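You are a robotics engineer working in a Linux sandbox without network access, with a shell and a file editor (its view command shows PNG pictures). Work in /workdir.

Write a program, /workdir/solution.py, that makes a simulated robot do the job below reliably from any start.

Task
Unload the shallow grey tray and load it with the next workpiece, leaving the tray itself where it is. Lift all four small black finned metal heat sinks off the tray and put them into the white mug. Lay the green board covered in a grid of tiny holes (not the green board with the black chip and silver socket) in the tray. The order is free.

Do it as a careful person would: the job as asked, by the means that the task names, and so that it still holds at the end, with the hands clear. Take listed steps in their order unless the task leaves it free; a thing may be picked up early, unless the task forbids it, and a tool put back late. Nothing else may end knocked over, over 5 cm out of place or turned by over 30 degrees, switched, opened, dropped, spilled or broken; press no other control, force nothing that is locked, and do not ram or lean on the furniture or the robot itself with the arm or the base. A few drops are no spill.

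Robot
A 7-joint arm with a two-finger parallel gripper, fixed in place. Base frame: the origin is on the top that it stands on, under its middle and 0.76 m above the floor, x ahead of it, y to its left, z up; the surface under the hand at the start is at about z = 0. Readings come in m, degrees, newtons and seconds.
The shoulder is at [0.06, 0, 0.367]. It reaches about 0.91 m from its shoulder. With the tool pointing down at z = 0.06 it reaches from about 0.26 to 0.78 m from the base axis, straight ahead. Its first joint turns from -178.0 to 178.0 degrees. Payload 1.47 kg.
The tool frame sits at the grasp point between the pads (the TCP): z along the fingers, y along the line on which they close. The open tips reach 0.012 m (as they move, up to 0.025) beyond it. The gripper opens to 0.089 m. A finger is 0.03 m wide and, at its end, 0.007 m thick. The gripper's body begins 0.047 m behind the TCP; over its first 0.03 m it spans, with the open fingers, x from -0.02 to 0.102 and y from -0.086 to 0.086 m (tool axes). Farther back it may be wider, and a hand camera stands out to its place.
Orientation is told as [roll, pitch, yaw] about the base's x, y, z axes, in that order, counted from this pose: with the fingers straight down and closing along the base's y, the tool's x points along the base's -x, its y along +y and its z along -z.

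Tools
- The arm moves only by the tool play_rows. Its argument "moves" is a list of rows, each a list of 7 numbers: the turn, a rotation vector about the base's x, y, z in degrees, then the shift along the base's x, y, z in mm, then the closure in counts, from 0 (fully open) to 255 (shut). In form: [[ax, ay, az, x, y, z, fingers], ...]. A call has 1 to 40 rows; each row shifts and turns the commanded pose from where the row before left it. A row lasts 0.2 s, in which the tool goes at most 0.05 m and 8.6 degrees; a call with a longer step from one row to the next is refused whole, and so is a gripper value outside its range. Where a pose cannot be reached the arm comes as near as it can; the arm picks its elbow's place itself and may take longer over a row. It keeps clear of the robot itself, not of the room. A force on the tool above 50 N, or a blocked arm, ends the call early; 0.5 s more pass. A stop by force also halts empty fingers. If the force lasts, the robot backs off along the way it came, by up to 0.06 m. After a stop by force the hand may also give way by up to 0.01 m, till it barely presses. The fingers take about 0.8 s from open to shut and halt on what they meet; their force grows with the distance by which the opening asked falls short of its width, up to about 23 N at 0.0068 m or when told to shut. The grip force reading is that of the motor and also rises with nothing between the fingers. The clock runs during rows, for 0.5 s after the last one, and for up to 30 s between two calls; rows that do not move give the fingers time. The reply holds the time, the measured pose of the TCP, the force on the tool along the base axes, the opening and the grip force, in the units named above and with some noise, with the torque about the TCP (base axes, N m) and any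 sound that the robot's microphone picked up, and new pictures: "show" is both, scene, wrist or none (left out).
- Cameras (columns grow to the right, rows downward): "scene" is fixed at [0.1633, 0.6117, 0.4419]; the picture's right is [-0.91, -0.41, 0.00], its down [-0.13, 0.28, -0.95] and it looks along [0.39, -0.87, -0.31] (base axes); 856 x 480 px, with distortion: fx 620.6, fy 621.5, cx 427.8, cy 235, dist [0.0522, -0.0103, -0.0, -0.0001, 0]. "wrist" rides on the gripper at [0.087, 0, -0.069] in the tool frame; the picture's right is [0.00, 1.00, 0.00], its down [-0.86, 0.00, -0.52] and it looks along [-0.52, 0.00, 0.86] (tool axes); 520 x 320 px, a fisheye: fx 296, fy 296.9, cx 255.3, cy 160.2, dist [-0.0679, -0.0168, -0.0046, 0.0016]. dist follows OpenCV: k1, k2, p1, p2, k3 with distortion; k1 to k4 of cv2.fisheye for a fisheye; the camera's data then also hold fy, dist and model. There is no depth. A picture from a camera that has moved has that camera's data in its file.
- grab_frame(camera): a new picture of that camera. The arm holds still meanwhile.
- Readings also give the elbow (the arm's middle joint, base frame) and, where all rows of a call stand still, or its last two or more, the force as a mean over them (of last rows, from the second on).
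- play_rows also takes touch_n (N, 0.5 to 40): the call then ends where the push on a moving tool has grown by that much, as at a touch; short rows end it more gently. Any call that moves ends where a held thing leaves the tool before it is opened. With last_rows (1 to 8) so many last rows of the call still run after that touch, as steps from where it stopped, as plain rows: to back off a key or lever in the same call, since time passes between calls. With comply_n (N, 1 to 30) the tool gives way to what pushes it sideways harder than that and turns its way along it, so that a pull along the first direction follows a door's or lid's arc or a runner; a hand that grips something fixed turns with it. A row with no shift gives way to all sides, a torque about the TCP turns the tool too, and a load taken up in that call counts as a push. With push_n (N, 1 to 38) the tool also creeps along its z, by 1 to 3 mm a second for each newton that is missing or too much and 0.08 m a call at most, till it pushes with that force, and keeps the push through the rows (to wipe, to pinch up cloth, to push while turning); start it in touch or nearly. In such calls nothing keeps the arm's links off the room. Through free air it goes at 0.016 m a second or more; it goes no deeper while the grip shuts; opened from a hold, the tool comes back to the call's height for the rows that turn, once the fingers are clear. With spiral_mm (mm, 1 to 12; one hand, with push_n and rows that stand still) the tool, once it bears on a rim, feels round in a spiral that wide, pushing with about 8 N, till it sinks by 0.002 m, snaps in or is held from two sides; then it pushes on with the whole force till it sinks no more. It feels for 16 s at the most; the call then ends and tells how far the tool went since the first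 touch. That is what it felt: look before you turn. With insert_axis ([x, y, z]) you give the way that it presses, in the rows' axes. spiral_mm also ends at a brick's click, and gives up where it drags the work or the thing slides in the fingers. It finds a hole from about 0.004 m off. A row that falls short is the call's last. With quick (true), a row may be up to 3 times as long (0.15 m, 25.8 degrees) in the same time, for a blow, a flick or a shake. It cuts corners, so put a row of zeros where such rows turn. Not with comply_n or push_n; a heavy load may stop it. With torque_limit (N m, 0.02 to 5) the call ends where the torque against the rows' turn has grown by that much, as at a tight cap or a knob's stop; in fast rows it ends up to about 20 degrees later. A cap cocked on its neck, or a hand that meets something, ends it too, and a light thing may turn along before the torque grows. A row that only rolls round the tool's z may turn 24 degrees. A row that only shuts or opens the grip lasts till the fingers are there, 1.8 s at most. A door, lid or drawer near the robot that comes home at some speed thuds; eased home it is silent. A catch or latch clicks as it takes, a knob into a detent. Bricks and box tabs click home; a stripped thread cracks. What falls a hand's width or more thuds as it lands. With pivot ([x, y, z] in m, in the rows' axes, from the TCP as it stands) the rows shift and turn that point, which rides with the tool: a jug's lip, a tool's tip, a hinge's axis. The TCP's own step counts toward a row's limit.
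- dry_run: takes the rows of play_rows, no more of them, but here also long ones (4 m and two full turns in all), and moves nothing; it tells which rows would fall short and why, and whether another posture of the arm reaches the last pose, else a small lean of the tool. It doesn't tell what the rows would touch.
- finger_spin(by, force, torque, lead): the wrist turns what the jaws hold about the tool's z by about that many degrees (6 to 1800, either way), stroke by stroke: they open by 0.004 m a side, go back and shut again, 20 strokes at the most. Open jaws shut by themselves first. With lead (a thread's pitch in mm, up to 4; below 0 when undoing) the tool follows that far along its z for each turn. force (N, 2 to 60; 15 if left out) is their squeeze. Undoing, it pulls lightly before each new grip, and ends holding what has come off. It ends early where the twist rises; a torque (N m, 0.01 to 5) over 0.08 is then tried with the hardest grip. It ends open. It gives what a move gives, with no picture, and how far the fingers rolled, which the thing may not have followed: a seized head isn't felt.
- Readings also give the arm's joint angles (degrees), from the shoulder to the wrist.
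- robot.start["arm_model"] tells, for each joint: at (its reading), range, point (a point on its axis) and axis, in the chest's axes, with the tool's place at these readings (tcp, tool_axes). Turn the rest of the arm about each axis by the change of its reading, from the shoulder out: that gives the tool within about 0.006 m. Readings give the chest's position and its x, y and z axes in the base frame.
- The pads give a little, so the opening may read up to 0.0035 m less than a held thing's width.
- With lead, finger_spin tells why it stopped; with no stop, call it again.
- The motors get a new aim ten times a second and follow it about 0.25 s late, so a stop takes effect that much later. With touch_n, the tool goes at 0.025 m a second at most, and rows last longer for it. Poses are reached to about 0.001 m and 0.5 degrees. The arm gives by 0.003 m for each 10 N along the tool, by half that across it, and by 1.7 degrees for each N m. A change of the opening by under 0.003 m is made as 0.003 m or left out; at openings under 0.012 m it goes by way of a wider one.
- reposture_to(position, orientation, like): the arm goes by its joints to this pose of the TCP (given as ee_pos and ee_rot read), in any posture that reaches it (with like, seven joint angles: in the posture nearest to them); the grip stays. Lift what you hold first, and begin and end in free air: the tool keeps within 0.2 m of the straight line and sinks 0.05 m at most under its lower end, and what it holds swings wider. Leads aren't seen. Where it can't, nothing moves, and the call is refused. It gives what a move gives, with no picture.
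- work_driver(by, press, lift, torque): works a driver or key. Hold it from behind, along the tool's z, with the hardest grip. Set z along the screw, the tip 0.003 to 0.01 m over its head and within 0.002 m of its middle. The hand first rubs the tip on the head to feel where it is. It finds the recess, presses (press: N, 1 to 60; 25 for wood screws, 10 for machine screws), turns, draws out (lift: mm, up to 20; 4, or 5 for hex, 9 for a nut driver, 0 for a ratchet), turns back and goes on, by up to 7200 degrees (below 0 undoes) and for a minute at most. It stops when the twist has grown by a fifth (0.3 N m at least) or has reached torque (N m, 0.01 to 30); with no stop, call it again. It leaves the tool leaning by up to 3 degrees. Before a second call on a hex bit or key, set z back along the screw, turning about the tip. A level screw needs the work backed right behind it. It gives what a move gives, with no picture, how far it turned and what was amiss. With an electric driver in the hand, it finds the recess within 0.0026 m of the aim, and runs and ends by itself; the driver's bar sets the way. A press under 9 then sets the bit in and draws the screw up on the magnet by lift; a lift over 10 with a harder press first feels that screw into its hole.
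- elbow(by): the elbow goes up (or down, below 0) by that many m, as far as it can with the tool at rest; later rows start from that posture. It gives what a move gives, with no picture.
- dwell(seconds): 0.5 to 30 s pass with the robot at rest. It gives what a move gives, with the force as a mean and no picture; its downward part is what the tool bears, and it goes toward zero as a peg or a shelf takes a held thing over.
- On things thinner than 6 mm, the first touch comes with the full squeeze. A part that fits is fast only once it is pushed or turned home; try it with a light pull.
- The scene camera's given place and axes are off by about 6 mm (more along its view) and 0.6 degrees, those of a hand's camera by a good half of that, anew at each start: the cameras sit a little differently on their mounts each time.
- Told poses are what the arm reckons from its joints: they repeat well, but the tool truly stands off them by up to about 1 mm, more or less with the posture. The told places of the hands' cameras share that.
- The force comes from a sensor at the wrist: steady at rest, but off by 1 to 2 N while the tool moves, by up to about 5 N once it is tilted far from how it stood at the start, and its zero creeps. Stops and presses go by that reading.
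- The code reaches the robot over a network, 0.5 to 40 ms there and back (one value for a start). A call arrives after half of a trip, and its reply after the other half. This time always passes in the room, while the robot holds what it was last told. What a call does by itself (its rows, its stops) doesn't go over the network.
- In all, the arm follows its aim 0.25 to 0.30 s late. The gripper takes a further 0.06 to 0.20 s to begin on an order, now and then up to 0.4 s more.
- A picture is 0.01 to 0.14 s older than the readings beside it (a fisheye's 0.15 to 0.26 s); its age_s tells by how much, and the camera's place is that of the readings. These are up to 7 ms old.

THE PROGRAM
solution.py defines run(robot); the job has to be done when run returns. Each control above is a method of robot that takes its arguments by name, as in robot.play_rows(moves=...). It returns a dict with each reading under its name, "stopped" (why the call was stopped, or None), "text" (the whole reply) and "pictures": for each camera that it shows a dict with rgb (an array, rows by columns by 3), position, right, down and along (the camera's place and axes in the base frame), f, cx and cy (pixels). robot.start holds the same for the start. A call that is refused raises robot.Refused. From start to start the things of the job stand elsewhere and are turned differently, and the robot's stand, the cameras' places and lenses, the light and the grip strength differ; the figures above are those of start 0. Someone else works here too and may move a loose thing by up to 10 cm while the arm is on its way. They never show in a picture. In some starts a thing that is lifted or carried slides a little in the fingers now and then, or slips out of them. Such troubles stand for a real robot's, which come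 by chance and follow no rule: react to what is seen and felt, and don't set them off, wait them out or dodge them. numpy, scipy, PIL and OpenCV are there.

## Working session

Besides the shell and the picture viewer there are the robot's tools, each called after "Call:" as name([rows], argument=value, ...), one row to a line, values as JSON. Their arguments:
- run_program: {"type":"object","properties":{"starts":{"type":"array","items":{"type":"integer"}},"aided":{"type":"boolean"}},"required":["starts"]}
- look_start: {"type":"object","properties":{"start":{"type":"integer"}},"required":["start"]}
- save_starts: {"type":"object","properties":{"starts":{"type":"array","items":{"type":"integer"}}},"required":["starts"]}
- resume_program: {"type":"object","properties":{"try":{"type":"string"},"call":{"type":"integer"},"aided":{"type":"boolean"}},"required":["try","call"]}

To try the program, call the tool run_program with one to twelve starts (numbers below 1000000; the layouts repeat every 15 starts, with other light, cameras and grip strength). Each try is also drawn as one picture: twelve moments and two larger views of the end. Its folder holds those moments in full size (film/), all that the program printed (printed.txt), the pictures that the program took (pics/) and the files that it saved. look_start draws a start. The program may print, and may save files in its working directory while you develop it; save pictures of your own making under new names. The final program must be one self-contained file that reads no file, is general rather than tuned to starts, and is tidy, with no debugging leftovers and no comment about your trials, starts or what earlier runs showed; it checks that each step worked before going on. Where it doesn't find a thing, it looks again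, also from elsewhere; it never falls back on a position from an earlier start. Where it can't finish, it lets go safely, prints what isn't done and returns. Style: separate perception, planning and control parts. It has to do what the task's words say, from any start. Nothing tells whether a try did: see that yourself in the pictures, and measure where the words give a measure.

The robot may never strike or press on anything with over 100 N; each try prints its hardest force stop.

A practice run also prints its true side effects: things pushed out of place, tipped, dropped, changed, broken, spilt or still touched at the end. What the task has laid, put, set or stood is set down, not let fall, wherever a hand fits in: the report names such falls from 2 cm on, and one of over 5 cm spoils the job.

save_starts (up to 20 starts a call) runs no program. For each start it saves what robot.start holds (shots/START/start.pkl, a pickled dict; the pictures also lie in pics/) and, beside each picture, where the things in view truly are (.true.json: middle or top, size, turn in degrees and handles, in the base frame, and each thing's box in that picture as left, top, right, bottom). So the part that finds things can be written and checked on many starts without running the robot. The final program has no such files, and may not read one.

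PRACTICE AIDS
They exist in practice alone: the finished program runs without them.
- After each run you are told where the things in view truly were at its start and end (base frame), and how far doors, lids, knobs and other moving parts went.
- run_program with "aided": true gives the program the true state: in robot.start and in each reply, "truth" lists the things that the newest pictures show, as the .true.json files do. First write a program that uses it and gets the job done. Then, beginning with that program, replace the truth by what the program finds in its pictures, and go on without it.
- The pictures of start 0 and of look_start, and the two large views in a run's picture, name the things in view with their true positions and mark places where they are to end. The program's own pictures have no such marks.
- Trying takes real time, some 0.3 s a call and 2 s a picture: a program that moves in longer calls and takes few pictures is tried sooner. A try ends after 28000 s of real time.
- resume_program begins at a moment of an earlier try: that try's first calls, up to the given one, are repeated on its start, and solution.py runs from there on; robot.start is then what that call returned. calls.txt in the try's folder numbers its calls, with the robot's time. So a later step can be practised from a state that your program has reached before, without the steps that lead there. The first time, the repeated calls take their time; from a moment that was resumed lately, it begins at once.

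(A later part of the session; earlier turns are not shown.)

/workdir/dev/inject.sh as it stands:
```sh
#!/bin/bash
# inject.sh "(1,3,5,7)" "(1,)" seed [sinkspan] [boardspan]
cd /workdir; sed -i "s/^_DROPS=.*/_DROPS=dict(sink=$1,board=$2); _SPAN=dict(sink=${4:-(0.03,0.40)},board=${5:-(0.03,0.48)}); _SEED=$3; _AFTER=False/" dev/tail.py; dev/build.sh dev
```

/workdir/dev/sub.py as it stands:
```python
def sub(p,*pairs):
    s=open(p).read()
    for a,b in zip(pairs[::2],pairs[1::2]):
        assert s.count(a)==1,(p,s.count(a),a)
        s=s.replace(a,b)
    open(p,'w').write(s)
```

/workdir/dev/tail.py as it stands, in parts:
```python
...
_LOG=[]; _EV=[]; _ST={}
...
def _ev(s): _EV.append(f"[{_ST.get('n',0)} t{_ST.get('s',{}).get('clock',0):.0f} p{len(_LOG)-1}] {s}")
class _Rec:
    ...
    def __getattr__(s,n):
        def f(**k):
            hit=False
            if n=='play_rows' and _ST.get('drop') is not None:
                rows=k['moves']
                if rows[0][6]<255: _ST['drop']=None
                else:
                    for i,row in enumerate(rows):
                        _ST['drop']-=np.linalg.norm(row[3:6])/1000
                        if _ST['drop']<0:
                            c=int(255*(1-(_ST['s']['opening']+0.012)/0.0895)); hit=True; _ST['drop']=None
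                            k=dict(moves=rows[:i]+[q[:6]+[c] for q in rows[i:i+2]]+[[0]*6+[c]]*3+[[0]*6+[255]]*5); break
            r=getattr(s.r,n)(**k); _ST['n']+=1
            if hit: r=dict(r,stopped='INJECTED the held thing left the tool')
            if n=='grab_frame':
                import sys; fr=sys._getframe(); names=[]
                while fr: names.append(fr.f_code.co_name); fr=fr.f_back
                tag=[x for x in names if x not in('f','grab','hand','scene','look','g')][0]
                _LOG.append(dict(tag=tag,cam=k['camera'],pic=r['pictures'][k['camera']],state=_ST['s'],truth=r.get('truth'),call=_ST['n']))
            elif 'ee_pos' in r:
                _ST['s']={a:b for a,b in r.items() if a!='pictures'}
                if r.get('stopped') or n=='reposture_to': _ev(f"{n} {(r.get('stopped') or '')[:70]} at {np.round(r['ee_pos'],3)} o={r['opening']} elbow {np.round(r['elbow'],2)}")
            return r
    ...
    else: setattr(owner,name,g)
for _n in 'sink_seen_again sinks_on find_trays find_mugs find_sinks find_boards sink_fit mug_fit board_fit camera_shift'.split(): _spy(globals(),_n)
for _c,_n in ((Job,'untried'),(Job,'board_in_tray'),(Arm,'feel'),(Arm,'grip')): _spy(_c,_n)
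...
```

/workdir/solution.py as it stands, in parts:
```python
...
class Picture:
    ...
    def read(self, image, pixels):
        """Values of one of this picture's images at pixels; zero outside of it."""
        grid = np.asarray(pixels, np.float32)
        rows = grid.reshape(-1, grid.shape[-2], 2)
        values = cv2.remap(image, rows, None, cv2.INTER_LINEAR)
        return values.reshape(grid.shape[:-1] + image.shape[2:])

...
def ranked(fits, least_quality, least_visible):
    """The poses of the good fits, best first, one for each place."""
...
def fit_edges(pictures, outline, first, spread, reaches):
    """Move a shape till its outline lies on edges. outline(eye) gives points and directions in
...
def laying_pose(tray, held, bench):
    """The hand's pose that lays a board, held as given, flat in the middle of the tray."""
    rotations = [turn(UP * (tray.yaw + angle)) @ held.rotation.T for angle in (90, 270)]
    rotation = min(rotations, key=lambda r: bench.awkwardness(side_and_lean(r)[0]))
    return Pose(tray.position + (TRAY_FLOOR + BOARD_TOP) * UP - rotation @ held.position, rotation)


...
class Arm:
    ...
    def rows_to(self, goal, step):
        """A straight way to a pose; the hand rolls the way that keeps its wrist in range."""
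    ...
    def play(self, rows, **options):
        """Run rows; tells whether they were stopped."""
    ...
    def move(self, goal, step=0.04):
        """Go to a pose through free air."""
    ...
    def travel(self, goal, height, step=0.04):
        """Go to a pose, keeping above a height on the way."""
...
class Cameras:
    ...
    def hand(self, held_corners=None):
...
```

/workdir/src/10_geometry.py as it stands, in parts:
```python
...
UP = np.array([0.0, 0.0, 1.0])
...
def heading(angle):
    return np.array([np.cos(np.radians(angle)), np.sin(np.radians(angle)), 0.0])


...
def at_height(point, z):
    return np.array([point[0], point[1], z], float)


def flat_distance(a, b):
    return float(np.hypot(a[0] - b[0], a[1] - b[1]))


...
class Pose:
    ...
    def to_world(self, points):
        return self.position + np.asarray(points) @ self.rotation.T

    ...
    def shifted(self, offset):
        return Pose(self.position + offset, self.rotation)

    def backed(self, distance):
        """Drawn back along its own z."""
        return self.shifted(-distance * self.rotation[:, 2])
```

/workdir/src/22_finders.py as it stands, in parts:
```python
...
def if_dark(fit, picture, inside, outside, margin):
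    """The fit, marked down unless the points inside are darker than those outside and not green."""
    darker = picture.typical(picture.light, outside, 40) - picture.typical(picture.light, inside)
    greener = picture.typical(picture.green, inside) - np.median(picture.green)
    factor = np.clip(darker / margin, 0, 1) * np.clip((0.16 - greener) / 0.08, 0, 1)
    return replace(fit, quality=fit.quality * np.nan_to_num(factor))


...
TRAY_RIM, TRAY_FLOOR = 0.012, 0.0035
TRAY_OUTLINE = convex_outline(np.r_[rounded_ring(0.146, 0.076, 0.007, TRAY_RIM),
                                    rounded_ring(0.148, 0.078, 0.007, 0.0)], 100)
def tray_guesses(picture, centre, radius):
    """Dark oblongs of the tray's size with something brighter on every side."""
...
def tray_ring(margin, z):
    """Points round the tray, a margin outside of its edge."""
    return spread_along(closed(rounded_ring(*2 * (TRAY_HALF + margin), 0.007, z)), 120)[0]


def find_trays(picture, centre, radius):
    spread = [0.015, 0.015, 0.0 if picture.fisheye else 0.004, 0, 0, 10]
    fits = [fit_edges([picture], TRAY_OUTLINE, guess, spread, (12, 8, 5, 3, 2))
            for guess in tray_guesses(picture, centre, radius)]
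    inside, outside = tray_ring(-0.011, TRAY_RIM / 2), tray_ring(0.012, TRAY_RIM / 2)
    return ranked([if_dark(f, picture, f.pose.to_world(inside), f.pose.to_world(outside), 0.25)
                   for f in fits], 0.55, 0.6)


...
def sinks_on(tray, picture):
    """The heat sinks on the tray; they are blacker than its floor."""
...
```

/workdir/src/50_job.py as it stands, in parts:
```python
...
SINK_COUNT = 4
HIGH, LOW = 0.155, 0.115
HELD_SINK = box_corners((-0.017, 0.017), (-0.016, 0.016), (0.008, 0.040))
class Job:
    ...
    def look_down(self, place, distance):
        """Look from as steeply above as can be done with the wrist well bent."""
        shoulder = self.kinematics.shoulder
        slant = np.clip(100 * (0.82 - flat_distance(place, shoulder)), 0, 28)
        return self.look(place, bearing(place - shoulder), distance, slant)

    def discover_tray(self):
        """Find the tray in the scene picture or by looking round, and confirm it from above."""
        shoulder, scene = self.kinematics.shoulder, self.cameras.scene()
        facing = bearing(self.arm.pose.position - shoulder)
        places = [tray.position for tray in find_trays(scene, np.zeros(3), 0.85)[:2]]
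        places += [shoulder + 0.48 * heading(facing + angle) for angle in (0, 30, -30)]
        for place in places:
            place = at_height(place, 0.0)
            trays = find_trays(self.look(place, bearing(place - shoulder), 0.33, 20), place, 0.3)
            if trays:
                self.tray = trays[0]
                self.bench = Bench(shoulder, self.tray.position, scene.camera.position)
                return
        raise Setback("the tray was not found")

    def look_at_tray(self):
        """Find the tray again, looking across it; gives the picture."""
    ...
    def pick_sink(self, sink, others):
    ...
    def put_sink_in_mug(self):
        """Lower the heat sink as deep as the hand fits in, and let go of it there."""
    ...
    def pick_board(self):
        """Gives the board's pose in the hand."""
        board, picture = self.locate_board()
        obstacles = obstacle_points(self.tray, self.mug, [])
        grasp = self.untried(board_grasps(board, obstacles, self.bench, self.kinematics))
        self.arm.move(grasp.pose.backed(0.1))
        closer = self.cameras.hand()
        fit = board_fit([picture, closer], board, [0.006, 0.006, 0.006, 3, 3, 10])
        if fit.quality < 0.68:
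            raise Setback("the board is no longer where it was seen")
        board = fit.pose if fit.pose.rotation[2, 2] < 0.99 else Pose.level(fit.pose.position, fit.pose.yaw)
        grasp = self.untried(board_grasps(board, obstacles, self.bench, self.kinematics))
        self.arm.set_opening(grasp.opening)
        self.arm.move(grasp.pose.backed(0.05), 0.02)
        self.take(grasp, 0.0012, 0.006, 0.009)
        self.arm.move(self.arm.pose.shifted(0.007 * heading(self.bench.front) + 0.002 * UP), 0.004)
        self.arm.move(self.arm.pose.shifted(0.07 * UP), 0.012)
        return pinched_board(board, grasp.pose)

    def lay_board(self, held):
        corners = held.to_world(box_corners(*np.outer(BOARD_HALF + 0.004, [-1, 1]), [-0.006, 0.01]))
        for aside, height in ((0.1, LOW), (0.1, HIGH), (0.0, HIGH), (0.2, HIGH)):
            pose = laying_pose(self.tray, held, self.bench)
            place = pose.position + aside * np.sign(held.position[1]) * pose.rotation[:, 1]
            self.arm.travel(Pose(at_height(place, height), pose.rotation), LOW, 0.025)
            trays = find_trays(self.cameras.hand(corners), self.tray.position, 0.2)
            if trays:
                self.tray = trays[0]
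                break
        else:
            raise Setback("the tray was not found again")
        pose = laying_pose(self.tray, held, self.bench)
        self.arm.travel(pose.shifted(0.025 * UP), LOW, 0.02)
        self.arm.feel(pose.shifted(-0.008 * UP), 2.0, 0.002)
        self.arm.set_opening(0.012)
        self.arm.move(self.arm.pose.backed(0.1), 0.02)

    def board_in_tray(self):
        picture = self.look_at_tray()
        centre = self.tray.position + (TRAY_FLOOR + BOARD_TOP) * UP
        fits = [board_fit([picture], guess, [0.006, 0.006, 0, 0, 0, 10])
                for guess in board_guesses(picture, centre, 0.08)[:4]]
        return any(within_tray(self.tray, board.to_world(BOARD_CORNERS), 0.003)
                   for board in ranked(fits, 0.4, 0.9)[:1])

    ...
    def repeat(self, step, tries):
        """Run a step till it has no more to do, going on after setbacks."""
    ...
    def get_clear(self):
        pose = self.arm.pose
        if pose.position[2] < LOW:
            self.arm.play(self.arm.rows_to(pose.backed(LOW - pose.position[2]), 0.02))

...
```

View /tmp/c.png

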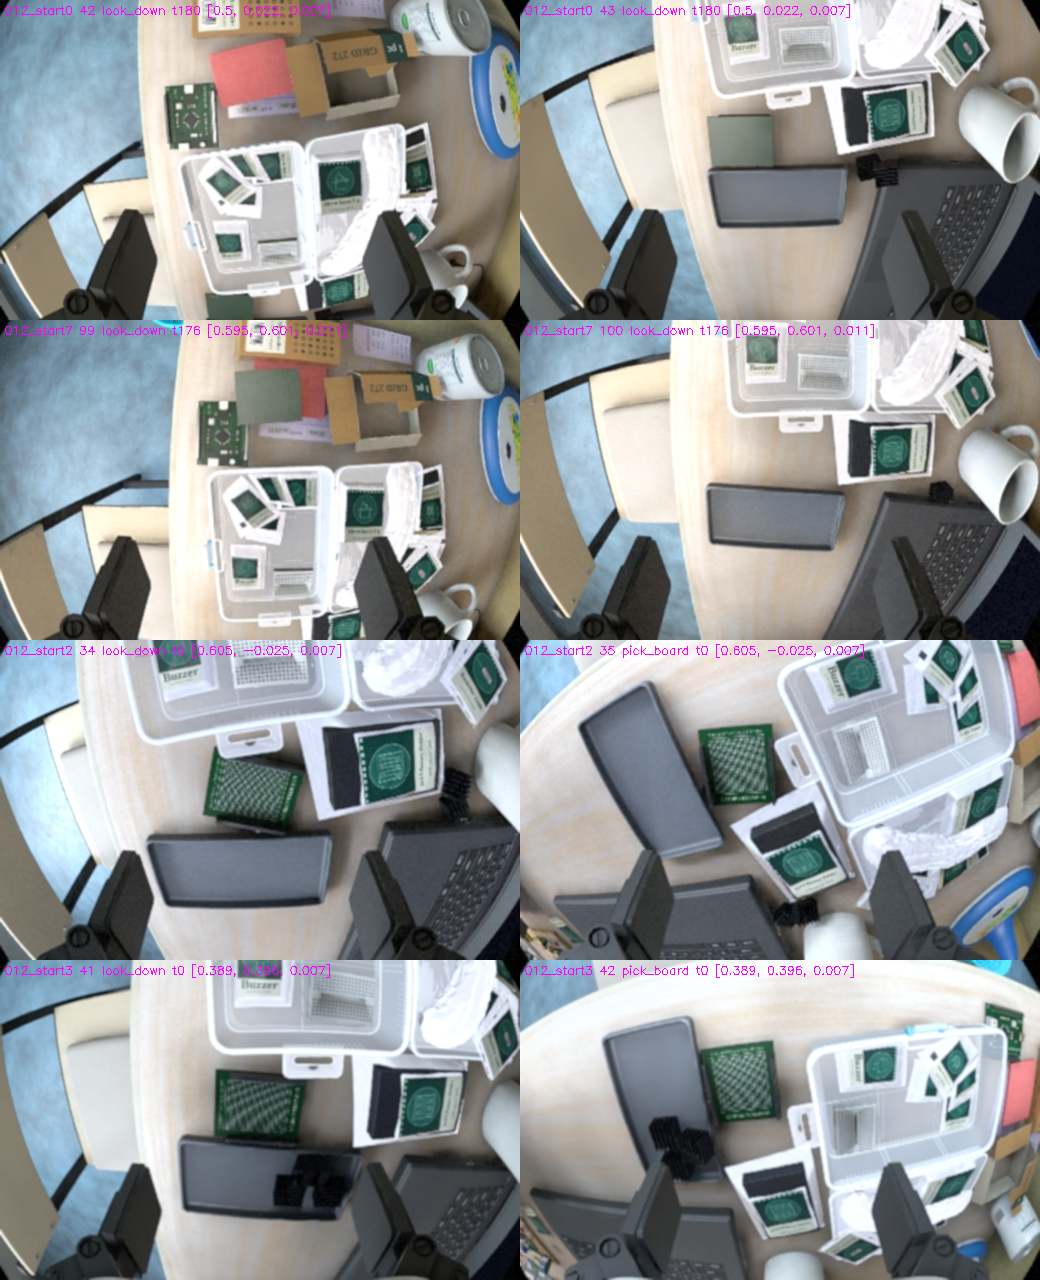

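```bash
cd /workdir && cp -r src src_v1 && python - <<'E'
exec(open('dev/sub.py').read())
sub('src/22_finders.py','''def find_trays(picture, centre, radius):
    spread = [0.015, 0.015, 0.0 if picture.fisheye else 0.004, 0, 0, 10]
    fits = [fit_edges([picture], TRAY_OUTLINE, guess, spread, (12, 8, 5, 3, 2))
            for guess in tray_guesses(picture, centre, radius)]
    inside, outside = tray_ring(-0.011, TRAY_RIM / 2), tray_ring(0.012, TRAY_RIM / 2)
    return ranked([if_dark(f, picture, f.pose.to_world(inside), f.pose.to_world(outside), 0.25)
                   for f in fits], 0.55, 0.6)
''','''def tray_fit(picture, guess):
    spread = [0.015, 0.015, 0.0 if picture.fisheye else 0.004, 0, 0, 10]
    fit = fit_edges([picture], TRAY_OUTLINE, guess, spread, (12, 8, 5, 3, 2))
    inside, outside = (fit.pose.to_world(tray_ring(m, TRAY_RIM / 2)) for m in (-0.011, 0.012))
    return if_dark(fit, picture, inside, outside, 0.25)


def find_trays(picture, centre, radius):
    return ranked([tray_fit(picture, g) for g in tray_guesses(picture, centre, radius)], 0.55, 0.6)
''')
sub('src/50_job.py','HIGH, LOW = 0.155, 0.115','HIGH, LOW = 0.155, 0.09',
'''    def discover_tray(self):''','''    def survey(self, place):
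        """Three close pictures from places a little apart, for seeing depth."""
        pictures, first = [self.look_down(place, 0.21)], self.arm.pose
        for angle in (self.bench.ahead + 180, self.bench.front):
            self.arm.move(first.shifted(0.04 * heading(angle)))
            pictures.append(self.cameras.hand())
        return pictures

    def discover_tray(self):''',
'''        self.arm.move(self.arm.pose.shifted(0.07 * UP), 0.012)
''','''        self.arm.move(self.arm.pose.at_height(LOW), 0.012)
''',
'''        for aside, height in ((0.1, LOW), (0.1, HIGH), (0.0, HIGH), (0.2, HIGH)):
            pose = laying_pose(self.tray, held, self.bench)
            place = pose.position + aside * np.sign(held.position[1]) * pose.rotation[:, 1]
            self.arm.travel(Pose(at_height(place, height), pose.rotation), LOW, 0.025)
            trays = find_trays(self.cameras.hand(corners), self.tray.position, 0.2)
            if trays:
''','''        pose = laying_pose(self.tray, held, self.bench)
        for aside, height in ((0.0, LOW), (0.0, HIGH), (0.1, HIGH), (-0.1, HIGH)):
            self.arm.travel(pose.shifted(aside * pose.rotation[:, 1]).at_height(height), LOW, 0.025)
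            picture = self.cameras.hand(corners)
            trays = (ranked([tray_fit(picture, self.tray)], 0.55, 0.3)
                     or find_trays(picture, self.tray.position, 0.12))
            if trays:
''',
'''        if pose.position[2] < LOW:
            self.arm.play(self.arm.rows_to(pose.backed(LOW - pose.position[2]), 0.02))''','''        if pose.position[2] < 0.115:
            self.arm.play(self.arm.rows_to(pose.backed(0.115 - pose.position[2]), 0.02))''')
sub('src/10_geometry.py','''    def backed(self''','''    def at_height(self, z):
        return Pose(at_height(self.position, z), self.rotation)

    def backed(self''')
sub('dev/tail.py',"if x not in('f','grab','hand','scene','look','g')][0]","if x not in('f','grab','hand','scene','look','g','look_down')][0]",
"'sink_seen_again sinks_on","'tray_fit sink_seen_again sinks_on")
E
cat > dev/collect.py <<'E'


def _collect(robot):
    job=Job(robot); job.repeat(job.prepare,3)
    def truths(name): return [t for t in _LOG[-1]['truth'] if name in t['name']]
    def after(name,known):
        job.get_clear(); place=at_height(job.arm.pose.position,0.012)
        job.look_down(place,0.28)
        T=[np.array(t['centre']) for t in truths(name)]
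        T=[c for c in T if all(np.linalg.norm(c-k)>0.004 for k in known)]
        if T:
            c=min(T,key=lambda c:flat_distance(c,place))
            if c[2]>-0.01: job.survey(at_height(c+[0.004,-0.003,0],0.012))
    for _ in range(4):
        try:
            sinks=sinks_on(job.tray,job.look_at_tray())
            if not sinks: break
            known=[np.array(t['centre']) for l in _LOG[-6:] for t in l['truth'] if 'sink' in t['name']]
            sinks.sort(key=lambda sink: -sink.position @ heading(job.bench.front))
            job.pick_sink(sinks[0],sinks[1:]); job.put_sink_in_mug()
        except Slipped:
            with suppress(Setback,robot.Refused): after('sink',known)
        except (Setback,robot.Refused) as e: _ev(f'PRINT {e}'); job.get_clear()
    job.survey(at_height(job.tray.position+0.367*heading(job.bench.ahead),0.012))
    job.misses=[]
    for _ in range(3):
        try:
            held=job.pick_board(); job.lay_board(held); job.board_in_tray(); break
        except Slipped:
            job.slips.append(job.arm.pose.position)
            with suppress(Setback,robot.Refused): after('perforated',[])
        except (Setback,robot.Refused) as e: _ev(f'PRINT {e}'); break
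_run=_collect
E
dev/inject.sh "(1,2,3,4)" "(1,2,3)" 5 "(0.05,0.40)" "(0.04,0.46)" && cat dev/collect.py >> solution.py && python -c "import ast;ast.parse(open('solution.py').read())"
```

```text
1360 solution.py
```

Call:
run_program(starts=[0,1,2,3,4,5,6,7,8,9,10,15], aided=true)

```text
start 0: the program ran to its end; ended at 212 s after 158 calls; force stops 0; side effects: none; picture: runs/013_start0/film.png
truly, at the start (base frame, m): heat sink middle [0.43, 0.043, 0.012], turned 180.0 degrees; mug middle [0.546, -0.269, 0.048], turned -30.0 degrees; heat sink middle [0.43, 0.008, 0.012], turned 180.0 degrees; heat sink middle [0.43, -0.028, 0.012], turned 180.0 degrees; heat sink middle [0.438, -0.069, 0.012], turned 176.0 degrees; perforated prototyping board middle [0.797, -0.02, 0.013], turned -171.0 degrees; grey battery tray top [0.43, -0.01, 0.003], turned -90.0 degrees; micro servo bag middle [0.687, -0.103, 0.032], turned -91.0 degrees; jumper wire bag middle [0.656, -0.098, 0.023], turned -173.0 degrees; usb lead bag middle [0.662, -0.127, 0.027], turned -173.0 degrees; blue case latch middle [0.635, 0.051, 0.036], turned to 24.0 degrees (shut 0.0, open 168.0); clear parts case middle [0.633, -0.014, 0.019], turned -173.0 degrees; parts case lid middle [0.656, -0.13, 0.015], turned to 191.4 degrees (shut 0.0, open 194.0); light sensor bag middle [0.7, -0.035, 0.004], turned 6.0 degrees; temperature sensor bag middle [0.701, -0.008, 0.006], turned 32.0 degrees; tilt sensor bag middle [0.659, -0.004, 0.004], turned 86.0 degrees
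truly, at the end (base frame, m): heat sink middle [0.461, -0.104, 0.012], turned -66.0 degrees; mug middle [0.546, -0.269, 0.048], turned -30.0 degrees; heat sink middle [0.495, -0.184, 0.012], turned -168.0 degrees; heat sink middle [0.428, -0.027, 0.012], turned -166.0 degrees; heat sink middle [0.443, -0.067, 0.012], turned 176.0 degrees; perforated prototyping board middle [0.46, 0.017, 0.016], turned -167.0 degrees; grey battery tray top [0.436, -0.008, 0.003], turned -90.0 degrees; grey battery tray middle [0.436, -0.008, 0.006], turned -90.0 degrees; battery holder bag middle [0.533, -0.121, 0.008], turned 15.0 degrees; white mini breadboard middle [0.593, -0.042, 0.006], turned -177.0 degrees; buzzer bag middle [0.606, 0.011, 0.006], turned -87.0 degrees; blue case latch middle [0.635, 0.051, 0.036], turned to 24.0 degrees (shut 0.0, open 168.0); clear parts case middle [0.633, -0.014, 0.019], turned -173.0 degrees; tilt sensor bag middle [0.659, -0.004, 0.004], turned 86.0 degrees; jumper wire bag middle [0.656, -0.098, 0.023], turned -173.0 degrees; push button bag middle [0.682, 0.018, 0.006], turned -51.0 degrees
truly, parts that move: blue case latch turns from 0 (shut) to 168 (open) degrees: 24 at the start, 24 to 24 on the way, 24 at the end; parts case lid turns from 0 (shut) to 194 (open) degrees: 191.4 at the start, 191.4 to 191.4 on the way, 191.4 at the end; brown box flap turns from 0 (shut) to 150 (open) degrees: -0 at the start, -0 to -0 on the way, -0 at the end

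start 1: the program ran to its end; ended at 193 s after 158 calls; force stops 0; side effects: none; picture: runs/013_start1/film.png
truly, at the start (base frame, m): heat sink middle [0.309, 0.37, 0.012], turned -135.0 degrees; mug middle [0.611, 0.231, 0.048], turned 15.0 degrees; heat sink middle [0.334, 0.345, 0.012], turned -135.0 degrees; heat sink middle [0.359, 0.32, 0.012], turned -135.0 degrees; heat sink middle [0.384, 0.295, 0.012], turned -135.0 degrees; perforated prototyping board middle [0.613, 0.585, 0.013], turned -126.0 degrees; grey battery tray top [0.346, 0.332, 0.003], turned -45.0 degrees; blue case latch middle [0.448, 0.52, 0.036], turned to 24.0 degrees (shut 0.0, open 168.0); grey battery tray middle [0.346, 0.332, 0.006], turned -45.0 degrees; buzzer bag middle [0.456, 0.472, 0.006], turned -42.0 degrees
truly, at the end (base frame, m): heat sink middle [0.386, 0.331, 0.016], turned -130.0 degrees; mug middle [0.611, 0.231, 0.048], turned 15.0 degrees; heat sink middle [0.542, 0.252, 0.008], turned -113.0 degrees; heat sink middle [0.357, 0.317, 0.012], turned -135.0 degrees; heat sink middle [0.384, 0.294, 0.012], turned -134.0 degrees; perforated prototyping board middle [0.525, 0.507, 0.012], turned 53.0 degrees; grey battery tray top [0.347, 0.332, 0.003], turned -45.0 degrees; grey battery tray middle [0.347, 0.332, 0.006], turned -45.0 degrees; battery holder bag middle [0.495, 0.319, 0.008], turned 57.0 degrees; white mini breadboard middle [0.484, 0.425, 0.006], turned -131.0 degrees; buzzer bag middle [0.456, 0.472, 0.006], turned -42.0 degrees; blue case latch middle [0.448, 0.52, 0.036], turned to 24.0 degrees (shut 0.0, open 168.0); black laptop middle [0.419, 0.077, 0.011], turned -89.0 degrees; clear parts case middle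 [0.493, 0.473, 0.019], turned -128.0 degrees; jumper wire bag middle [0.568, 0.43, 0.023], turned -128.0 degrees; tilt sensor bag middle [0.503, 0.498, 0.004], turned 129.0 degrees
truly, parts that move: blue case latch turns from 0 (shut) to 168 (open) degrees: 24 at the start, 24 to 24 on the way, 24 at the end; parts case lid turns from 0 (shut) to 194 (open) degrees: 191.4 at the start, 191.4 to 191.4 on the way, 191.4 at the end; brown box flap turns from 0 (shut) to 150 (open) degrees: -0 at the start, -0 to -0 on the way, -0 at the end

start 2: the program ran to its end; ended at 265 s after 207 calls; force stops 0; side effects: none; picture: runs/013_start2/film.png
truly, at the start (base frame, m): heat sink middle [0.53, 0.043, 0.012], turned -180.0 degrees; mug middle [0.646, -0.269, 0.048], turned -30.0 degrees; heat sink middle [0.53, 0.008, 0.012], turned -180.0 degrees; heat sink middle [0.53, -0.028, 0.012], turned -180.0 degrees; heat sink middle [0.53, -0.063, 0.012], turned -180.0 degrees; perforated prototyping board middle [0.897, -0.02, 0.013], turned -171.0 degrees; grey battery tray top [0.53, -0.01, 0.003], turned -90.0 degrees; blue case latch middle [0.735, 0.051, 0.036], turned to 24.0 degrees (shut 0.0, open 168.0); white mini breadboard middle [0.693, -0.042, 0.006], turned -177.0 degrees; jumper wire bag middle [0.756, -0.098, 0.023], turned -173.0 degrees; clear parts case middle [0.733, -0.014, 0.019], turned -173.0 degrees; micro servo bag middle [0.787, -0.103, 0.032], turned -91.0 degrees; buzzer bag middle [0.706, 0.011, 0.006], turned -87.0 degrees; usb lead bag middle [0.762, -0.127, 0.027], turned -173.0 degrees; battery holder bag middle [0.626, -0.125, 0.008], turned 13.0 degrees; parts case lid middle [0.756, -0.13, 0.015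], turned to 191.4 degrees (shut 0.0, open 194.0)
truly, at the end (base frame, m): heat sink middle [0.631, -0.206, 0.008], turned 179.0 degrees; mug middle [0.646, -0.269, 0.048], turned -30.0 degrees; heat sink middle [0.532, -0.095, 0.015], turned -60.0 degrees; heat sink middle [0.538, 0.035, 0.012], turned 178.0 degrees; heat sink middle [0.53, -0.063, 0.012], turned 180.0 degrees; perforated prototyping board middle [0.605, 0.0, 0.007], turned 164.0 degrees; grey battery tray top [0.529, -0.01, 0.003], turned -90.0 degrees; buzzer bag middle [0.696, 0.012, 0.006], turned -77.0 degrees; blue case latch middle [0.737, 0.052, 0.036], turned to 24.0 degrees (shut 0.0, open 168.0); white mini breadboard middle [0.694, -0.041, 0.006], turned -176.0 degrees; grey battery tray middle [0.529, -0.01, 0.006], turned -90.0 degrees; clear parts case middle [0.734, -0.012, 0.019], turned -173.0 degrees; tilt sensor bag middle [0.76, -0.002, 0.004], turned 86.0 degrees; push button bag middle [0.781, 0.026, 0.006], turned -68.0 degrees; battery holder bag middle [0.628, -0.125, 0.008], turned 11.0 degrees; jumper wire bag middle [0.758, -0.097, 0.023], turned -173.0 degrees
truly, parts that move: blue case latch turns from 0 (shut) to 168 (open) degrees: 24 at the start, 24 to 24 on the way, 24 at the end; parts case lid turns from 0 (shut) to 194 (open) degrees: 191.4 at the start, 191.4 to 191.4 on the way, 191.4 at the end; brown box flap turns from 0 (shut) to 150 (open) degrees: -0 at the start, -0 to -0 on the way, -0 at the end

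start 3: the program ran to its end; ended at 236 s after 187 calls; force stops 0; side effects: none; picture: runs/013_start3/film.png
truly, at the start (base frame, m): heat sink middle [0.309, 0.37, 0.012], turned -135.0 degrees; mug middle [0.611, 0.231, 0.048], turned 15.0 degrees; heat sink middle [0.334, 0.345, 0.012], turned -135.0 degrees; heat sink middle [0.359, 0.32, 0.012], turned -135.0 degrees; heat sink middle [0.384, 0.295, 0.012], turned -135.0 degrees; perforated prototyping board middle [0.613, 0.585, 0.013], turned -126.0 degrees; grey battery tray top [0.346, 0.332, 0.003], turned -45.0 degrees; grey battery tray middle [0.346, 0.332, 0.006], turned -45.0 degrees
truly, at the end (base frame, m): heat sink middle [0.443, 0.282, 0.008], turned -143.0 degrees; mug middle [0.611, 0.231, 0.048], turned 15.0 degrees; heat sink middle [0.503, 0.263, 0.008], turned -125.0 degrees; heat sink middle [0.522, 0.246, 0.013], turned 146.0 degrees; heat sink middle [0.385, 0.292, 0.012], turned -133.0 degrees; perforated prototyping board middle [0.485, 0.475, 0.014], turned 42.0 degrees; grey battery tray top [0.346, 0.332, 0.003], turned -45.0 degrees; grey battery tray middle [0.346, 0.332, 0.006], turned -45.0 degrees; battery holder bag middle [0.502, 0.33, 0.008], turned 57.0 degrees; white mini breadboard middle [0.484, 0.425, 0.006], turned -131.0 degrees; buzzer bag middle [0.462, 0.48, 0.006], turned -49.0 degrees; blue case latch middle [0.448, 0.52, 0.036], turned to 24.0 degrees (shut 0.0, open 168.0); black laptop middle [0.419, 0.077, 0.011], turned -89.0 degrees; clear parts case middle [0.493, 0.473, 0.019], turned -128.0 degrees; jumper wire bag middle [0.568, 0.43, 0.023], turned -128.0 degrees; tilt sensor bag middle [0.508, 0.501, 0.004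], turned 133.0 degrees
truly, parts that move: blue case latch turns from 0 (shut) to 168 (open) degrees: 24 at the start, 24 to 24 on the way, 24 at the end; parts case lid turns from 0 (shut) to 194 (open) degrees: 191.4 at the start, 191.4 to 191.4 on the way, 191.4 at the end; brown box flap turns from 0 (shut) to 150 (open) degrees: -0 at the start, -0 to -0 on the way, -0 at the end

start 4: the program ran to its end; ended at 262 s after 199 calls; force stops 0; side effects: none; picture: runs/013_start4/film.png
truly, at the start (base frame, m): heat sink middle [0.53, 0.043, 0.012], turned 180.0 degrees; mug middle [0.645, -0.269, 0.048], turned -30.0 degrees; heat sink middle [0.53, 0.008, 0.012], turned 180.0 degrees; heat sink middle [0.53, -0.028, 0.012], turned 180.0 degrees; heat sink middle [0.53, -0.063, 0.012], turned 180.0 degrees; perforated prototyping board middle [0.897, -0.021, 0.013], turned -172.0 degrees; grey battery tray top [0.53, -0.01, 0.003], turned -90.0 degrees; enter key middle [0.279, -0.247, 0.022], slid to -0.0 (shut 0.0, open 0.002); laptop lid middle [0.393, -0.397, 0.138], turned to 106.0 degrees (shut 0.0, open 125.0); laptop power button middle [0.264, -0.33, 0.022], slid to -0.0 (shut 0.0, open 0.002); transistor bag middle [0.15, -0.207, 0.005]; black laptop middle [0.401, -0.242, 0.011], turned -134.0 degrees; torch middle [0.3, -0.32, 0.58], turned -170.0 degrees; laptop charger mains plug middle [0.17, -0.453, 0.1], turned 180.0 degrees; board power switch middle [0.057, -0.241, 0.022], slid to 0.0 (shut 0.0, open 0.012); red usb stick middle [0.184, -0.366, 0.004], turned -165.0 degrees
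truly, at the end (base frame, m): heat sink middle [0.589, -0.15, 0.014], turned 90.0 degrees; mug middle [0.645, -0.269, 0.048], turned -30.0 degrees; heat sink middle [0.566, -0.076, 0.02], turned 179.0 degrees; heat sink middle [0.531, -0.031, 0.012], turned -177.0 degrees; heat sink middle [0.53, -0.063, 0.012], turned 180.0 degrees; perforated prototyping board middle [0.697, -0.007, 0.017], turned -169.0 degrees; grey battery tray top [0.53, -0.01, 0.003], turned -90.0 degrees; blue case latch middle [0.735, 0.05, 0.036], turned to 24.0 degrees (shut 0.0, open 168.0); white mini breadboard middle [0.693, -0.043, 0.006], turned -176.0 degrees; buzzer bag middle [0.71, 0.012, 0.006], turned -83.0 degrees; clear parts case middle [0.733, -0.014, 0.019], turned -173.0 degrees; tilt sensor bag middle [0.759, -0.004, 0.004], turned 86.0 degrees; push button bag middle [0.771, 0.023, 0.006], turned -69.0 degrees; jumper wire bag middle [0.756, -0.098, 0.023], turned -173.0 degrees; battery holder bag middle [0.628, -0.126, 0.008], turned 13.0 degrees; micro servo bag middle [0.787, -0.104, 0.032], turned -91.0 degrees
truly, parts that move: enter key slides from 0 (shut) to 2 (open) mm: -0 at the start, -0 to -0 on the way, -0 at the end; laptop lid turns from 0 (shut) to 125 (open) degrees: 106 at the start, 106 to 106 on the way, 106 at the end; laptop power button slides from 0 (shut) to 2 (open) mm: -0 at the start, -0 to -0 on the way, -0 at the end; board power switch slides from 0 (shut) to 12 (open) mm: 0 at the start, 0 to 0 on the way, 0 at the end; blue case latch turns from 0 (shut) to 168 (open) degrees: 24 at the start, 24 to 24 on the way, 24 at the end; parts case lid turns from 0 (shut) to 194 (open) degrees: 191.4 at the start, 191.4 to 191.4 on the way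, 191.4 at the end; brown box flap turns from 0 (shut) to 150 (open) degrees: -0 at the start, -0 to -0 on the way, -0 at the end

start 5: the program ran to its end; ended at 245 s after 190 calls; force stops 0; side effects: none; picture: runs/013_start5/film.png
truly, at the start (base frame, m): heat sink middle [0.309, 0.37, 0.012], turned -135.0 degrees; mug middle [0.611, 0.231, 0.048], turned 15.0 degrees; heat sink middle [0.334, 0.345, 0.012], turned -135.0 degrees; heat sink middle [0.359, 0.32, 0.012], turned -135.0 degrees; heat sink middle [0.384, 0.295, 0.012], turned -135.0 degrees; perforated prototyping board middle [0.613, 0.585, 0.013], turned -126.0 degrees; grey battery tray top [0.346, 0.332, 0.003], turned -45.0 degrees; grey battery tray middle [0.346, 0.332, 0.006], turned -45.0 degrees
truly, at the end (base frame, m): heat sink middle [0.418, 0.261, 0.012], turned 34.0 degrees; mug middle [0.611, 0.231, 0.048], turned 15.0 degrees; heat sink middle [0.457, 0.16, 0.034], turned 166.0 degrees; heat sink middle [0.359, 0.32, 0.012], turned -135.0 degrees; heat sink middle [0.384, 0.295, 0.012], turned -135.0 degrees; perforated prototyping board middle [0.411, 0.383, 0.007], turned -141.0 degrees; grey battery tray top [0.346, 0.332, 0.003], turned -45.0 degrees; white mini breadboard middle [0.484, 0.425, 0.006], turned -132.0 degrees; buzzer bag middle [0.451, 0.466, 0.006], turned -39.0 degrees; blue case latch middle [0.448, 0.52, 0.036], turned to 24.0 degrees (shut 0.0, open 168.0); clear parts case middle [0.493, 0.473, 0.019], turned -128.0 degrees; battery holder bag middle [0.496, 0.319, 0.008], turned 58.0 degrees; grey battery tray middle [0.346, 0.332, 0.006], turned -45.0 degrees; tilt sensor bag middle [0.504, 0.499, 0.004],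 turned 130.0 degrees; jumper wire bag middle [0.568, 0.43, 0.023], turned -128.0 degrees; push button bag middle [0.501, 0.536, 0.006], turned -21.0 degrees
truly, parts that move: blue case latch turns from 0 (shut) to 168 (open) degrees: 24 at the start, 24 to 24 on the way, 24 at the end; parts case lid turns from 0 (shut) to 194 (open) degrees: 191.4 at the start, 191.4 to 191.4 on the way, 191.4 at the end; laptop lid turns from 0 (shut) to 125 (open) degrees: 106 at the start, 106 to 106 on the way, 106 at the end; enter key slides from 0 (shut) to 2 (open) mm: -0 at the start, -0 to -0 on the way, -0 at the end; laptop power button slides from 0 (shut) to 2 (open) mm: -0 at the start, -0 to -0 on the way, -0 at the end; brown box flap turns from 0 (shut) to 150 (open) degrees: -0 at the start, -0 to -0 on the way, -0 at the end

start 6: the program ran to its end; ended at 255 s after 197 calls; force stops 0; side effects: none; picture: runs/013_start6/film.png
truly, at the start (base frame, m): heat sink middle [0.53, 0.043, 0.012], turned -180.0 degrees; mug middle [0.646, -0.269, 0.048], turned -30.0 degrees; heat sink middle [0.53, 0.008, 0.012], turned -180.0 degrees; heat sink middle [0.53, -0.028, 0.012], turned -180.0 degrees; heat sink middle [0.53, -0.063, 0.012], turned -180.0 degrees; perforated prototyping board middle [0.897, -0.02, 0.013], turned -171.0 degrees; grey battery tray top [0.53, -0.01, 0.003], turned -90.0 degrees; grey battery tray middle [0.53, -0.01, 0.006], turned -90.0 degrees
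truly, at the end (base frame, m): heat sink middle [0.556, -0.043, 0.016], turned 180.0 degrees; mug middle [0.646, -0.269, 0.048], turned -30.0 degrees; heat sink middle [0.602, -0.016, 0.012], turned 32.0 degrees; heat sink middle [0.531, -0.028, 0.012], turned 180.0 degrees; heat sink middle [0.53, -0.063, 0.012], turned -178.0 degrees; perforated prototyping board middle [0.71, 0.006, 0.017], turned -172.0 degrees; grey battery tray top [0.531, -0.01, 0.003], turned -90.0 degrees; blue case latch middle [0.735, 0.053, 0.036], turned to 24.0 degrees (shut 0.0, open 168.0); buzzer bag middle [0.706, 0.013, 0.006], turned -87.0 degrees; clear parts case middle [0.733, -0.012, 0.019], turned -173.0 degrees; tilt sensor bag middle [0.759, -0.002, 0.004], turned 85.0 degrees; push button bag middle [0.784, 0.025, 0.006], turned -60.0 degrees; white mini breadboard middle [0.69, -0.04, 0.006], turned -175.0 degrees; temperature sensor bag middle [0.804, -0.006, 0.006], turned 35.0 degrees; light sensor bag middle [0.8, -0.034, 0.004], turned 6.0 degrees; jumper wire bag middle [0.756, -0.096, 0.023], turned -173.0 degrees
truly, parts that move: blue case latch turns from 0 (shut) to 168 (open) degrees: 24 at the start, 24 to 24 on the way, 24 at the end; parts case lid turns from 0 (shut) to 194 (open) degrees: 191.4 at the start, 191.4 to 191.4 on the way, 191.4 at the end; brown box flap turns from 0 (shut) to 150 (open) degrees: -0 at the start, -0 to -0 on the way, -0 at the end

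start 7: the program ran to its end; ended at 218 s after 180 calls; force stops 0; side effects: none; picture: runs/013_start7/film.png
truly, at the start (base frame, m): heat sink middle [0.309, 0.37, 0.012], turned -135.0 degrees; mug middle [0.611, 0.231, 0.048], turned 15.0 degrees; heat sink middle [0.334, 0.345, 0.012], turned -135.0 degrees; heat sink middle [0.359, 0.32, 0.012], turned -135.0 degrees; heat sink middle [0.384, 0.295, 0.012], turned -135.0 degrees; perforated prototyping board middle [0.613, 0.585, 0.013], turned -126.0 degrees; grey battery tray top [0.346, 0.332, 0.003], turned -45.0 degrees; grey battery tray middle [0.346, 0.332, 0.006], turned -45.0 degrees; battery holder bag middle [0.496, 0.319, 0.008], turned 58.0 degrees; black laptop middle [0.419, 0.077, 0.011], turned -89.0 degrees; white mini breadboard middle [0.484, 0.425, 0.006], turned -131.0 degrees; buzzer bag middle [0.456, 0.472, 0.006], turned -42.0 degrees; blue case latch middle [0.448, 0.52, 0.036], turned to 24.0 degrees (shut 0.0, open 168.0); clear parts case middle [0.493, 0.473, 0.019], turned -128.0 degrees; enter key middle [0.337, -0.012, 0.022], slid to -0.0 (shut 0.0, open 0.002); jumper wire bag middle [0.568, 0.43, 0.023], turned -128.0 degrees
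truly, at the end (base frame, m): heat sink middle [0.394, 0.361, 0.008], turned -138.0 degrees; mug middle [0.611, 0.231, 0.048], turned 15.0 degrees; heat sink middle [0.468, 0.202, 0.029], turned -52.0 degrees; heat sink middle [0.444, 0.371, 0.013], turned 32.0 degrees; heat sink middle [0.384, 0.295, 0.012], turned -135.0 degrees; perforated prototyping board middle [0.364, 0.441, 0.007], turned -160.0 degrees; grey battery tray top [0.346, 0.332, 0.003], turned -45.0 degrees; grey battery tray middle [0.346, 0.332, 0.006], turned -45.0 degrees; battery holder bag middle [0.498, 0.319, 0.008], turned 58.0 degrees; white mini breadboard middle [0.485, 0.425, 0.006], turned -132.0 degrees; buzzer bag middle [0.456, 0.472, 0.006], turned -42.0 degrees; blue case latch middle [0.449, 0.521, 0.036], turned to 24.0 degrees (shut 0.0, open 168.0); black laptop middle [0.419, 0.077, 0.011], turned -89.0 degrees; clear parts case middle [0.493, 0.473, 0.019], turned -128.0 degrees; jumper wire bag middle [0.569, 0.43, 0.023], turned -128.0 degrees; tilt sensor bag middle [0.504, 0.499, 0.004], turned 130.0 degrees
truly, parts that move: blue case latch turns from 0 (shut) to 168 (open) degrees: 24 at the start, 24 to 24 on the way, 24 at the end; enter key slides from 0 (shut) to 2 (open) mm: -0 at the start, -0 to -0 on the way, -0 at the end; parts case lid turns from 0 (shut) to 194 (open) degrees: 191.4 at the start, 191.4 to 191.4 on the way, 191.4 at the end; laptop lid turns from 0 (shut) to 125 (open) degrees: 106 at the start, 106 to 106 on the way, 106 at the end; brown box flap turns from 0 (shut) to 150 (open) degrees: -0 at the start, -0 to -0 on the way, -0 at the end

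start 8: the program ran to its end; ended at 227 s after 179 calls; force stops 0; side effects: none; picture: runs/013_start8/film.png
truly, at the start (base frame, m): heat sink middle [0.53, 0.043, 0.012], turned -180.0 degrees; mug middle [0.646, -0.269, 0.048], turned -30.0 degrees; heat sink middle [0.53, 0.008, 0.012], turned -180.0 degrees; heat sink middle [0.53, -0.028, 0.012], turned -180.0 degrees; heat sink middle [0.53, -0.063, 0.012], turned -180.0 degrees; perforated prototyping board middle [0.897, -0.02, 0.013], turned -171.0 degrees; grey battery tray top [0.53, -0.01, 0.003], turned -90.0 degrees; blue case latch middle [0.735, 0.051, 0.036], turned to 24.0 degrees (shut 0.0, open 168.0); white mini breadboard middle [0.693, -0.042, 0.006], turned -177.0 degrees; jumper wire bag middle [0.756, -0.098, 0.023], turned -173.0 degrees; clear parts case middle [0.733, -0.014, 0.019], turned -173.0 degrees; micro servo bag middle [0.787, -0.103, 0.032], turned -91.0 degrees; buzzer bag middle [0.706, 0.011, 0.006], turned -87.0 degrees; usb lead bag middle [0.762, -0.127, 0.027], turned -173.0 degrees; battery holder bag middle [0.626, -0.125, 0.008], turned 13.0 degrees; parts case lid middle [0.756, -0.13, 0.015], turned to 191.4 degrees (shut 0.0, open 194.0)
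truly, at the end (base frame, m): heat sink middle [0.517, -0.143, 0.029], turned -61.0 degrees; mug middle [0.646, -0.269, 0.048], turned -30.0 degrees; heat sink middle [0.627, -0.204, 0.008], turned -94.0 degrees; heat sink middle [0.524, 0.026, 0.012], turned -180.0 degrees; heat sink middle [0.53, -0.063, 0.012], turned -180.0 degrees; perforated prototyping board middle [0.534, -0.011, 0.019], turned -176.0 degrees; grey battery tray top [0.53, -0.01, 0.003], turned -90.0 degrees; grey battery tray middle [0.53, -0.01, 0.006], turned -90.0 degrees; battery holder bag middle [0.626, -0.125, 0.008], turned 12.0 degrees; white mini breadboard middle [0.693, -0.042, 0.006], turned -176.0 degrees; buzzer bag middle [0.706, 0.011, 0.006], turned -87.0 degrees; blue case latch middle [0.735, 0.051, 0.036], turned to 24.0 degrees (shut 0.0, open 168.0); clear parts case middle [0.733, -0.014, 0.019], turned -173.0 degrees; tilt sensor bag middle [0.759, -0.004, 0.004], turned 86.0 degrees; jumper wire bag middle [0.756, -0.098, 0.023], turned -173.0 degrees; push button bag middle [0.782, 0.018, 0.006], turned -51.0 degrees
truly, parts that move: blue case latch turns from 0 (shut) to 168 (open) degrees: 24 at the start, 24 to 24 on the way, 24 at the end; parts case lid turns from 0 (shut) to 194 (open) degrees: 191.4 at the start, 191.4 to 191.4 on the way, 191.4 at the end; enter key slides from 0 (shut) to 2 (open) mm: -0 at the start, -0 to -0 on the way, -0 at the end; brown box flap turns from 0 (shut) to 150 (open) degrees: -0 at the start, -0 to -0 on the way, -0 at the end

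start 9: the program ran to its end; ended at 206 s after 159 calls; force stops 0; side effects: none; picture: runs/013_start9/film.png
truly, at the start (base frame, m): heat sink middle [0.309, 0.37, 0.012], turned -135.0 degrees; mug middle [0.611, 0.231, 0.048], turned 15.0 degrees; heat sink middle [0.334, 0.345, 0.012], turned -135.0 degrees; heat sink middle [0.359, 0.32, 0.012], turned -135.0 degrees; heat sink middle [0.384, 0.295, 0.012], turned -135.0 degrees; perforated prototyping board middle [0.613, 0.585, 0.013], turned -126.0 degrees; grey battery tray top [0.346, 0.332, 0.003], turned -45.0 degrees; grey battery tray middle [0.346, 0.332, 0.006], turned -45.0 degrees; blue case latch middle [0.448, 0.52, 0.036], turned to 24.0 degrees (shut 0.0, open 168.0); battery holder bag middle [0.496, 0.319, 0.008], turned 58.0 degrees; buzzer bag middle [0.456, 0.472, 0.006], turned -42.0 degrees; white mini breadboard middle [0.484, 0.425, 0.006], turned -131.0 degrees; clear parts case middle [0.493, 0.473, 0.019], turned -128.0 degrees
truly, at the end (base frame, m): heat sink middle [0.439, 0.292, 0.008], turned 159.0 degrees; mug middle [0.611, 0.231, 0.048], turned 15.0 degrees; heat sink middle [0.532, 0.227, 0.012], turned -77.0 degrees; heat sink middle [0.344, 0.344, 0.012], turned -136.0 degrees; heat sink middle [0.384, 0.295, 0.012], turned -135.0 degrees; perforated prototyping board middle [0.451, 0.454, 0.017], turned -127.0 degrees; grey battery tray top [0.346, 0.332, 0.003], turned -45.0 degrees; blue case latch middle [0.448, 0.52, 0.036], turned to 24.0 degrees (shut 0.0, open 168.0); buzzer bag middle [0.456, 0.472, 0.006], turned -42.0 degrees; white mini breadboard middle [0.485, 0.425, 0.006], turned -132.0 degrees; clear parts case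 middle [0.493, 0.473, 0.019], turned -128.0 degrees; tilt sensor bag middle [0.504, 0.499, 0.004], turned 131.0 degrees; push button bag middle [0.504, 0.53, 0.006], turned -6.0 degrees; jumper wire bag middle [0.568, 0.43, 0.023], turned -128.0 degrees; battery holder bag middle [0.496, 0.32, 0.008], turned 57.0 degrees; grey battery tray middle [0.346, 0.332, 0.006], turned -45.0 degrees
truly, parts that move: blue case latch turns from 0 (shut) to 168 (open) degrees: 24 at the start, 24 to 24 on the way, 24 at the end; parts case lid turns from 0 (shut) to 194 (open) degrees: 191.4 at the start, 191.4 to 191.4 on the way, 191.4 at the end; laptop lid turns from 0 (shut) to 125 (open) degrees: 106 at the start, 106 to 106 on the way, 106 at the end; brown box flap turns from 0 (shut) to 150 (open) degrees: -0 at the start, -0 to -0 on the way, -0 at the end

start 10: the program ran to its end; ended at 203 s after 157 calls; force stops 0; side effects: heat sink was dropped, not set down; picture: runs/013_start10/film.png
truly, at the start (base frame, m): heat sink middle [0.53, 0.043, 0.012], turned 180.0 degrees; mug middle [0.645, -0.269, 0.048], turned -30.0 degrees; heat sink middle [0.53, 0.008, 0.012], turned 180.0 degrees; heat sink middle [0.53, -0.028, 0.012], turned 180.0 degrees; heat sink middle [0.53, -0.063, 0.012], turned 180.0 degrees; perforated prototyping board middle [0.897, -0.021, 0.013], turned -172.0 degrees; grey battery tray top [0.53, -0.01, 0.003], turned -90.0 degrees; laptop lid middle [0.393, -0.397, 0.138], turned to 106.0 degrees (shut 0.0, open 125.0); enter key middle [0.279, -0.247, 0.022], slid to -0.0 (shut 0.0, open 0.002); black laptop middle [0.401, -0.242, 0.011], turned -134.0 degrees; laptop power button middle [0.264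, -0.33, 0.022], slid to -0.0 (shut 0.0, open 0.002)
truly, at the end (base frame, m): mug middle [0.645, -0.269, 0.048], turned -30.0 degrees; heat sink middle [0.532, 0.005, 0.012], turned -178.0 degrees; heat sink middle [0.53, -0.028, 0.012], turned 180.0 degrees; heat sink middle [0.53, -0.063, 0.012], turned 180.0 degrees; perforated prototyping board middle [0.516, -0.01, 0.026], turned 180.0 degrees; grey battery tray top [0.53, -0.01, 0.003], turned -90.0 degrees; grey battery tray middle [0.53, -0.01, 0.006], turned -90.0 degrees; battery holder bag middle [0.626, -0.125, 0.008], turned 13.0 degrees; white mini breadboard middle [0.693, -0.043, 0.006], turned -177.0 degrees; buzzer bag middle [0.706, 0.01, 0.006], turned -87.0 degrees; blue case latch middle [0.735, 0.05, 0.036], turned to 24.0 degrees (shut 0.0, open 168.0); black laptop middle [0.401, -0.242, 0.011], turned -134.0 degrees; clear parts case middle [0.733, -0.014, 0.019], turned -173.0 degrees; jumper wire bag middle [0.756, -0.098, 0.023], turned -173.0 degrees; tilt sensor bag middle [0.759, -0.004, 0.004], turned 86.0 degrees; 220 ohm resistor bag middle [0.705, -0.2, 0.02], turned -131.0 degrees
truly, parts that move: laptop lid turns from 0 (shut) to 125 (open) degrees: 106 at the start, 106 to 106 on the way, 106 at the end; enter key slides from 0 (shut) to 2 (open) mm: -0 at the start, -0 to -0 on the way, -0 at the end; laptop power button slides from 0 (shut) to 2 (open) mm: -0 at the start, -0 to -0 on the way, -0 at the end; blue case latch turns from 0 (shut) to 168 (open) degrees: 24 at the start, 24 to 24 on the way, 24 at the end; brown box flap turns from 0 (shut) to 150 (open) degrees: -0 at the start, -0 to -0 on the way, -0 at the end; parts case lid turns from 0 (shut) to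 194 (open) degrees: 191.4 at the start, 191.4 to 191.4 on the way, 191.4 at the end

start 15: the program ran to its end; ended at 286 s after 230 calls; force stops 0; side effects: none; picture: runs/013_start15/film.png
truly, at the start (base frame, m): heat sink middle [0.43, 0.043, 0.012], turned 180.0 degrees; mug middle [0.546, -0.269, 0.048], turned -30.0 degrees; heat sink middle [0.43, 0.008, 0.012], turned 180.0 degrees; heat sink middle [0.43, -0.028, 0.012], turned 180.0 degrees; heat sink middle [0.438, -0.069, 0.012], turned 176.0 degrees; perforated prototyping board middle [0.797, -0.02, 0.013], turned -171.0 degrees; grey battery tray top [0.43, -0.01, 0.003], turned -90.0 degrees; micro servo bag middle [0.687, -0.103, 0.032], turned -91.0 degrees; jumper wire bag middle [0.656, -0.098, 0.023], turned -173.0 degrees; usb lead bag middle [0.662, -0.127, 0.027], turned -173.0 degrees; blue case latch middle [0.635, 0.051, 0.036], turned to 24.0 degrees (shut 0.0, open 168.0); clear parts case middle [0.633, -0.014, 0.019], turned -173.0 degrees; parts case lid middle [0.656, -0.13, 0.015], turned to 191.4 degrees (shut 0.0, open 194.0); light sensor bag middle [0.7, -0.035, 0.004], turned 6.0 degrees; temperature sensor bag middle [0.701, -0.008, 0.006], turned 32.0 degrees; tilt sensor bag middle [0.659, -0.004, 0.004], turned 86.0 degrees
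truly, at the end (base frame, m): heat sink middle [0.543, 0.016, 0.008], turned 5.0 degrees; mug middle [0.546, -0.269, 0.048], turned -30.0 degrees; heat sink middle [0.556, -0.113, 0.023], turned 96.0 degrees; heat sink middle [0.438, -0.069, 0.012], turned 176.0 degrees; perforated prototyping board middle [0.504, -0.013, 0.013], turned -159.0 degrees; grey battery tray top [0.43, -0.01, 0.003], turned -90.0 degrees; buzzer bag middle [0.602, 0.011, 0.006], turned -87.0 degrees; blue case latch middle [0.635, 0.051, 0.036], turned to 24.0 degrees (shut 0.0, open 168.0); white mini breadboard middle [0.593, -0.042, 0.006], turned -177.0 degrees; grey battery tray middle [0.43, -0.01, 0.006], turned -90.0 degrees; clear parts case middle [0.633, -0.014, 0.019], turned -173.0 degrees; tilt sensor bag middle [0.659, -0.004, 0.004], turned 85.0 degrees; battery holder bag middle [0.526, -0.125, 0.008], turned 13.0 degrees; push button bag middle [0.685, 0.026, 0.006], turned -70.0 degrees; jumper wire bag middle [0.656, -0.098, 0.023], turned -173.0 degrees; temperature sensor bag middle [0.701, -0.007, 0.006], turned 28.0 degrees
truly, parts that move: blue case latch turns from 0 (shut) to 168 (open) degrees: 24 at the start, 24 to 24 on the way, 24 at the end; parts case lid turns from 0 (shut) to 194 (open) degrees: 191.4 at the start, 191.4 to 191.4 on the way, 191.4 at the end; lamp head turns from 0 (shut) to 50 (open) degrees: -0 at the start, -0 to -0 on the way, -0 at the end; brown box flap turns from 0 (shut) to 150 (open) degrees: -0 at the start, -0 to -0 on the way, -0 at the end
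```

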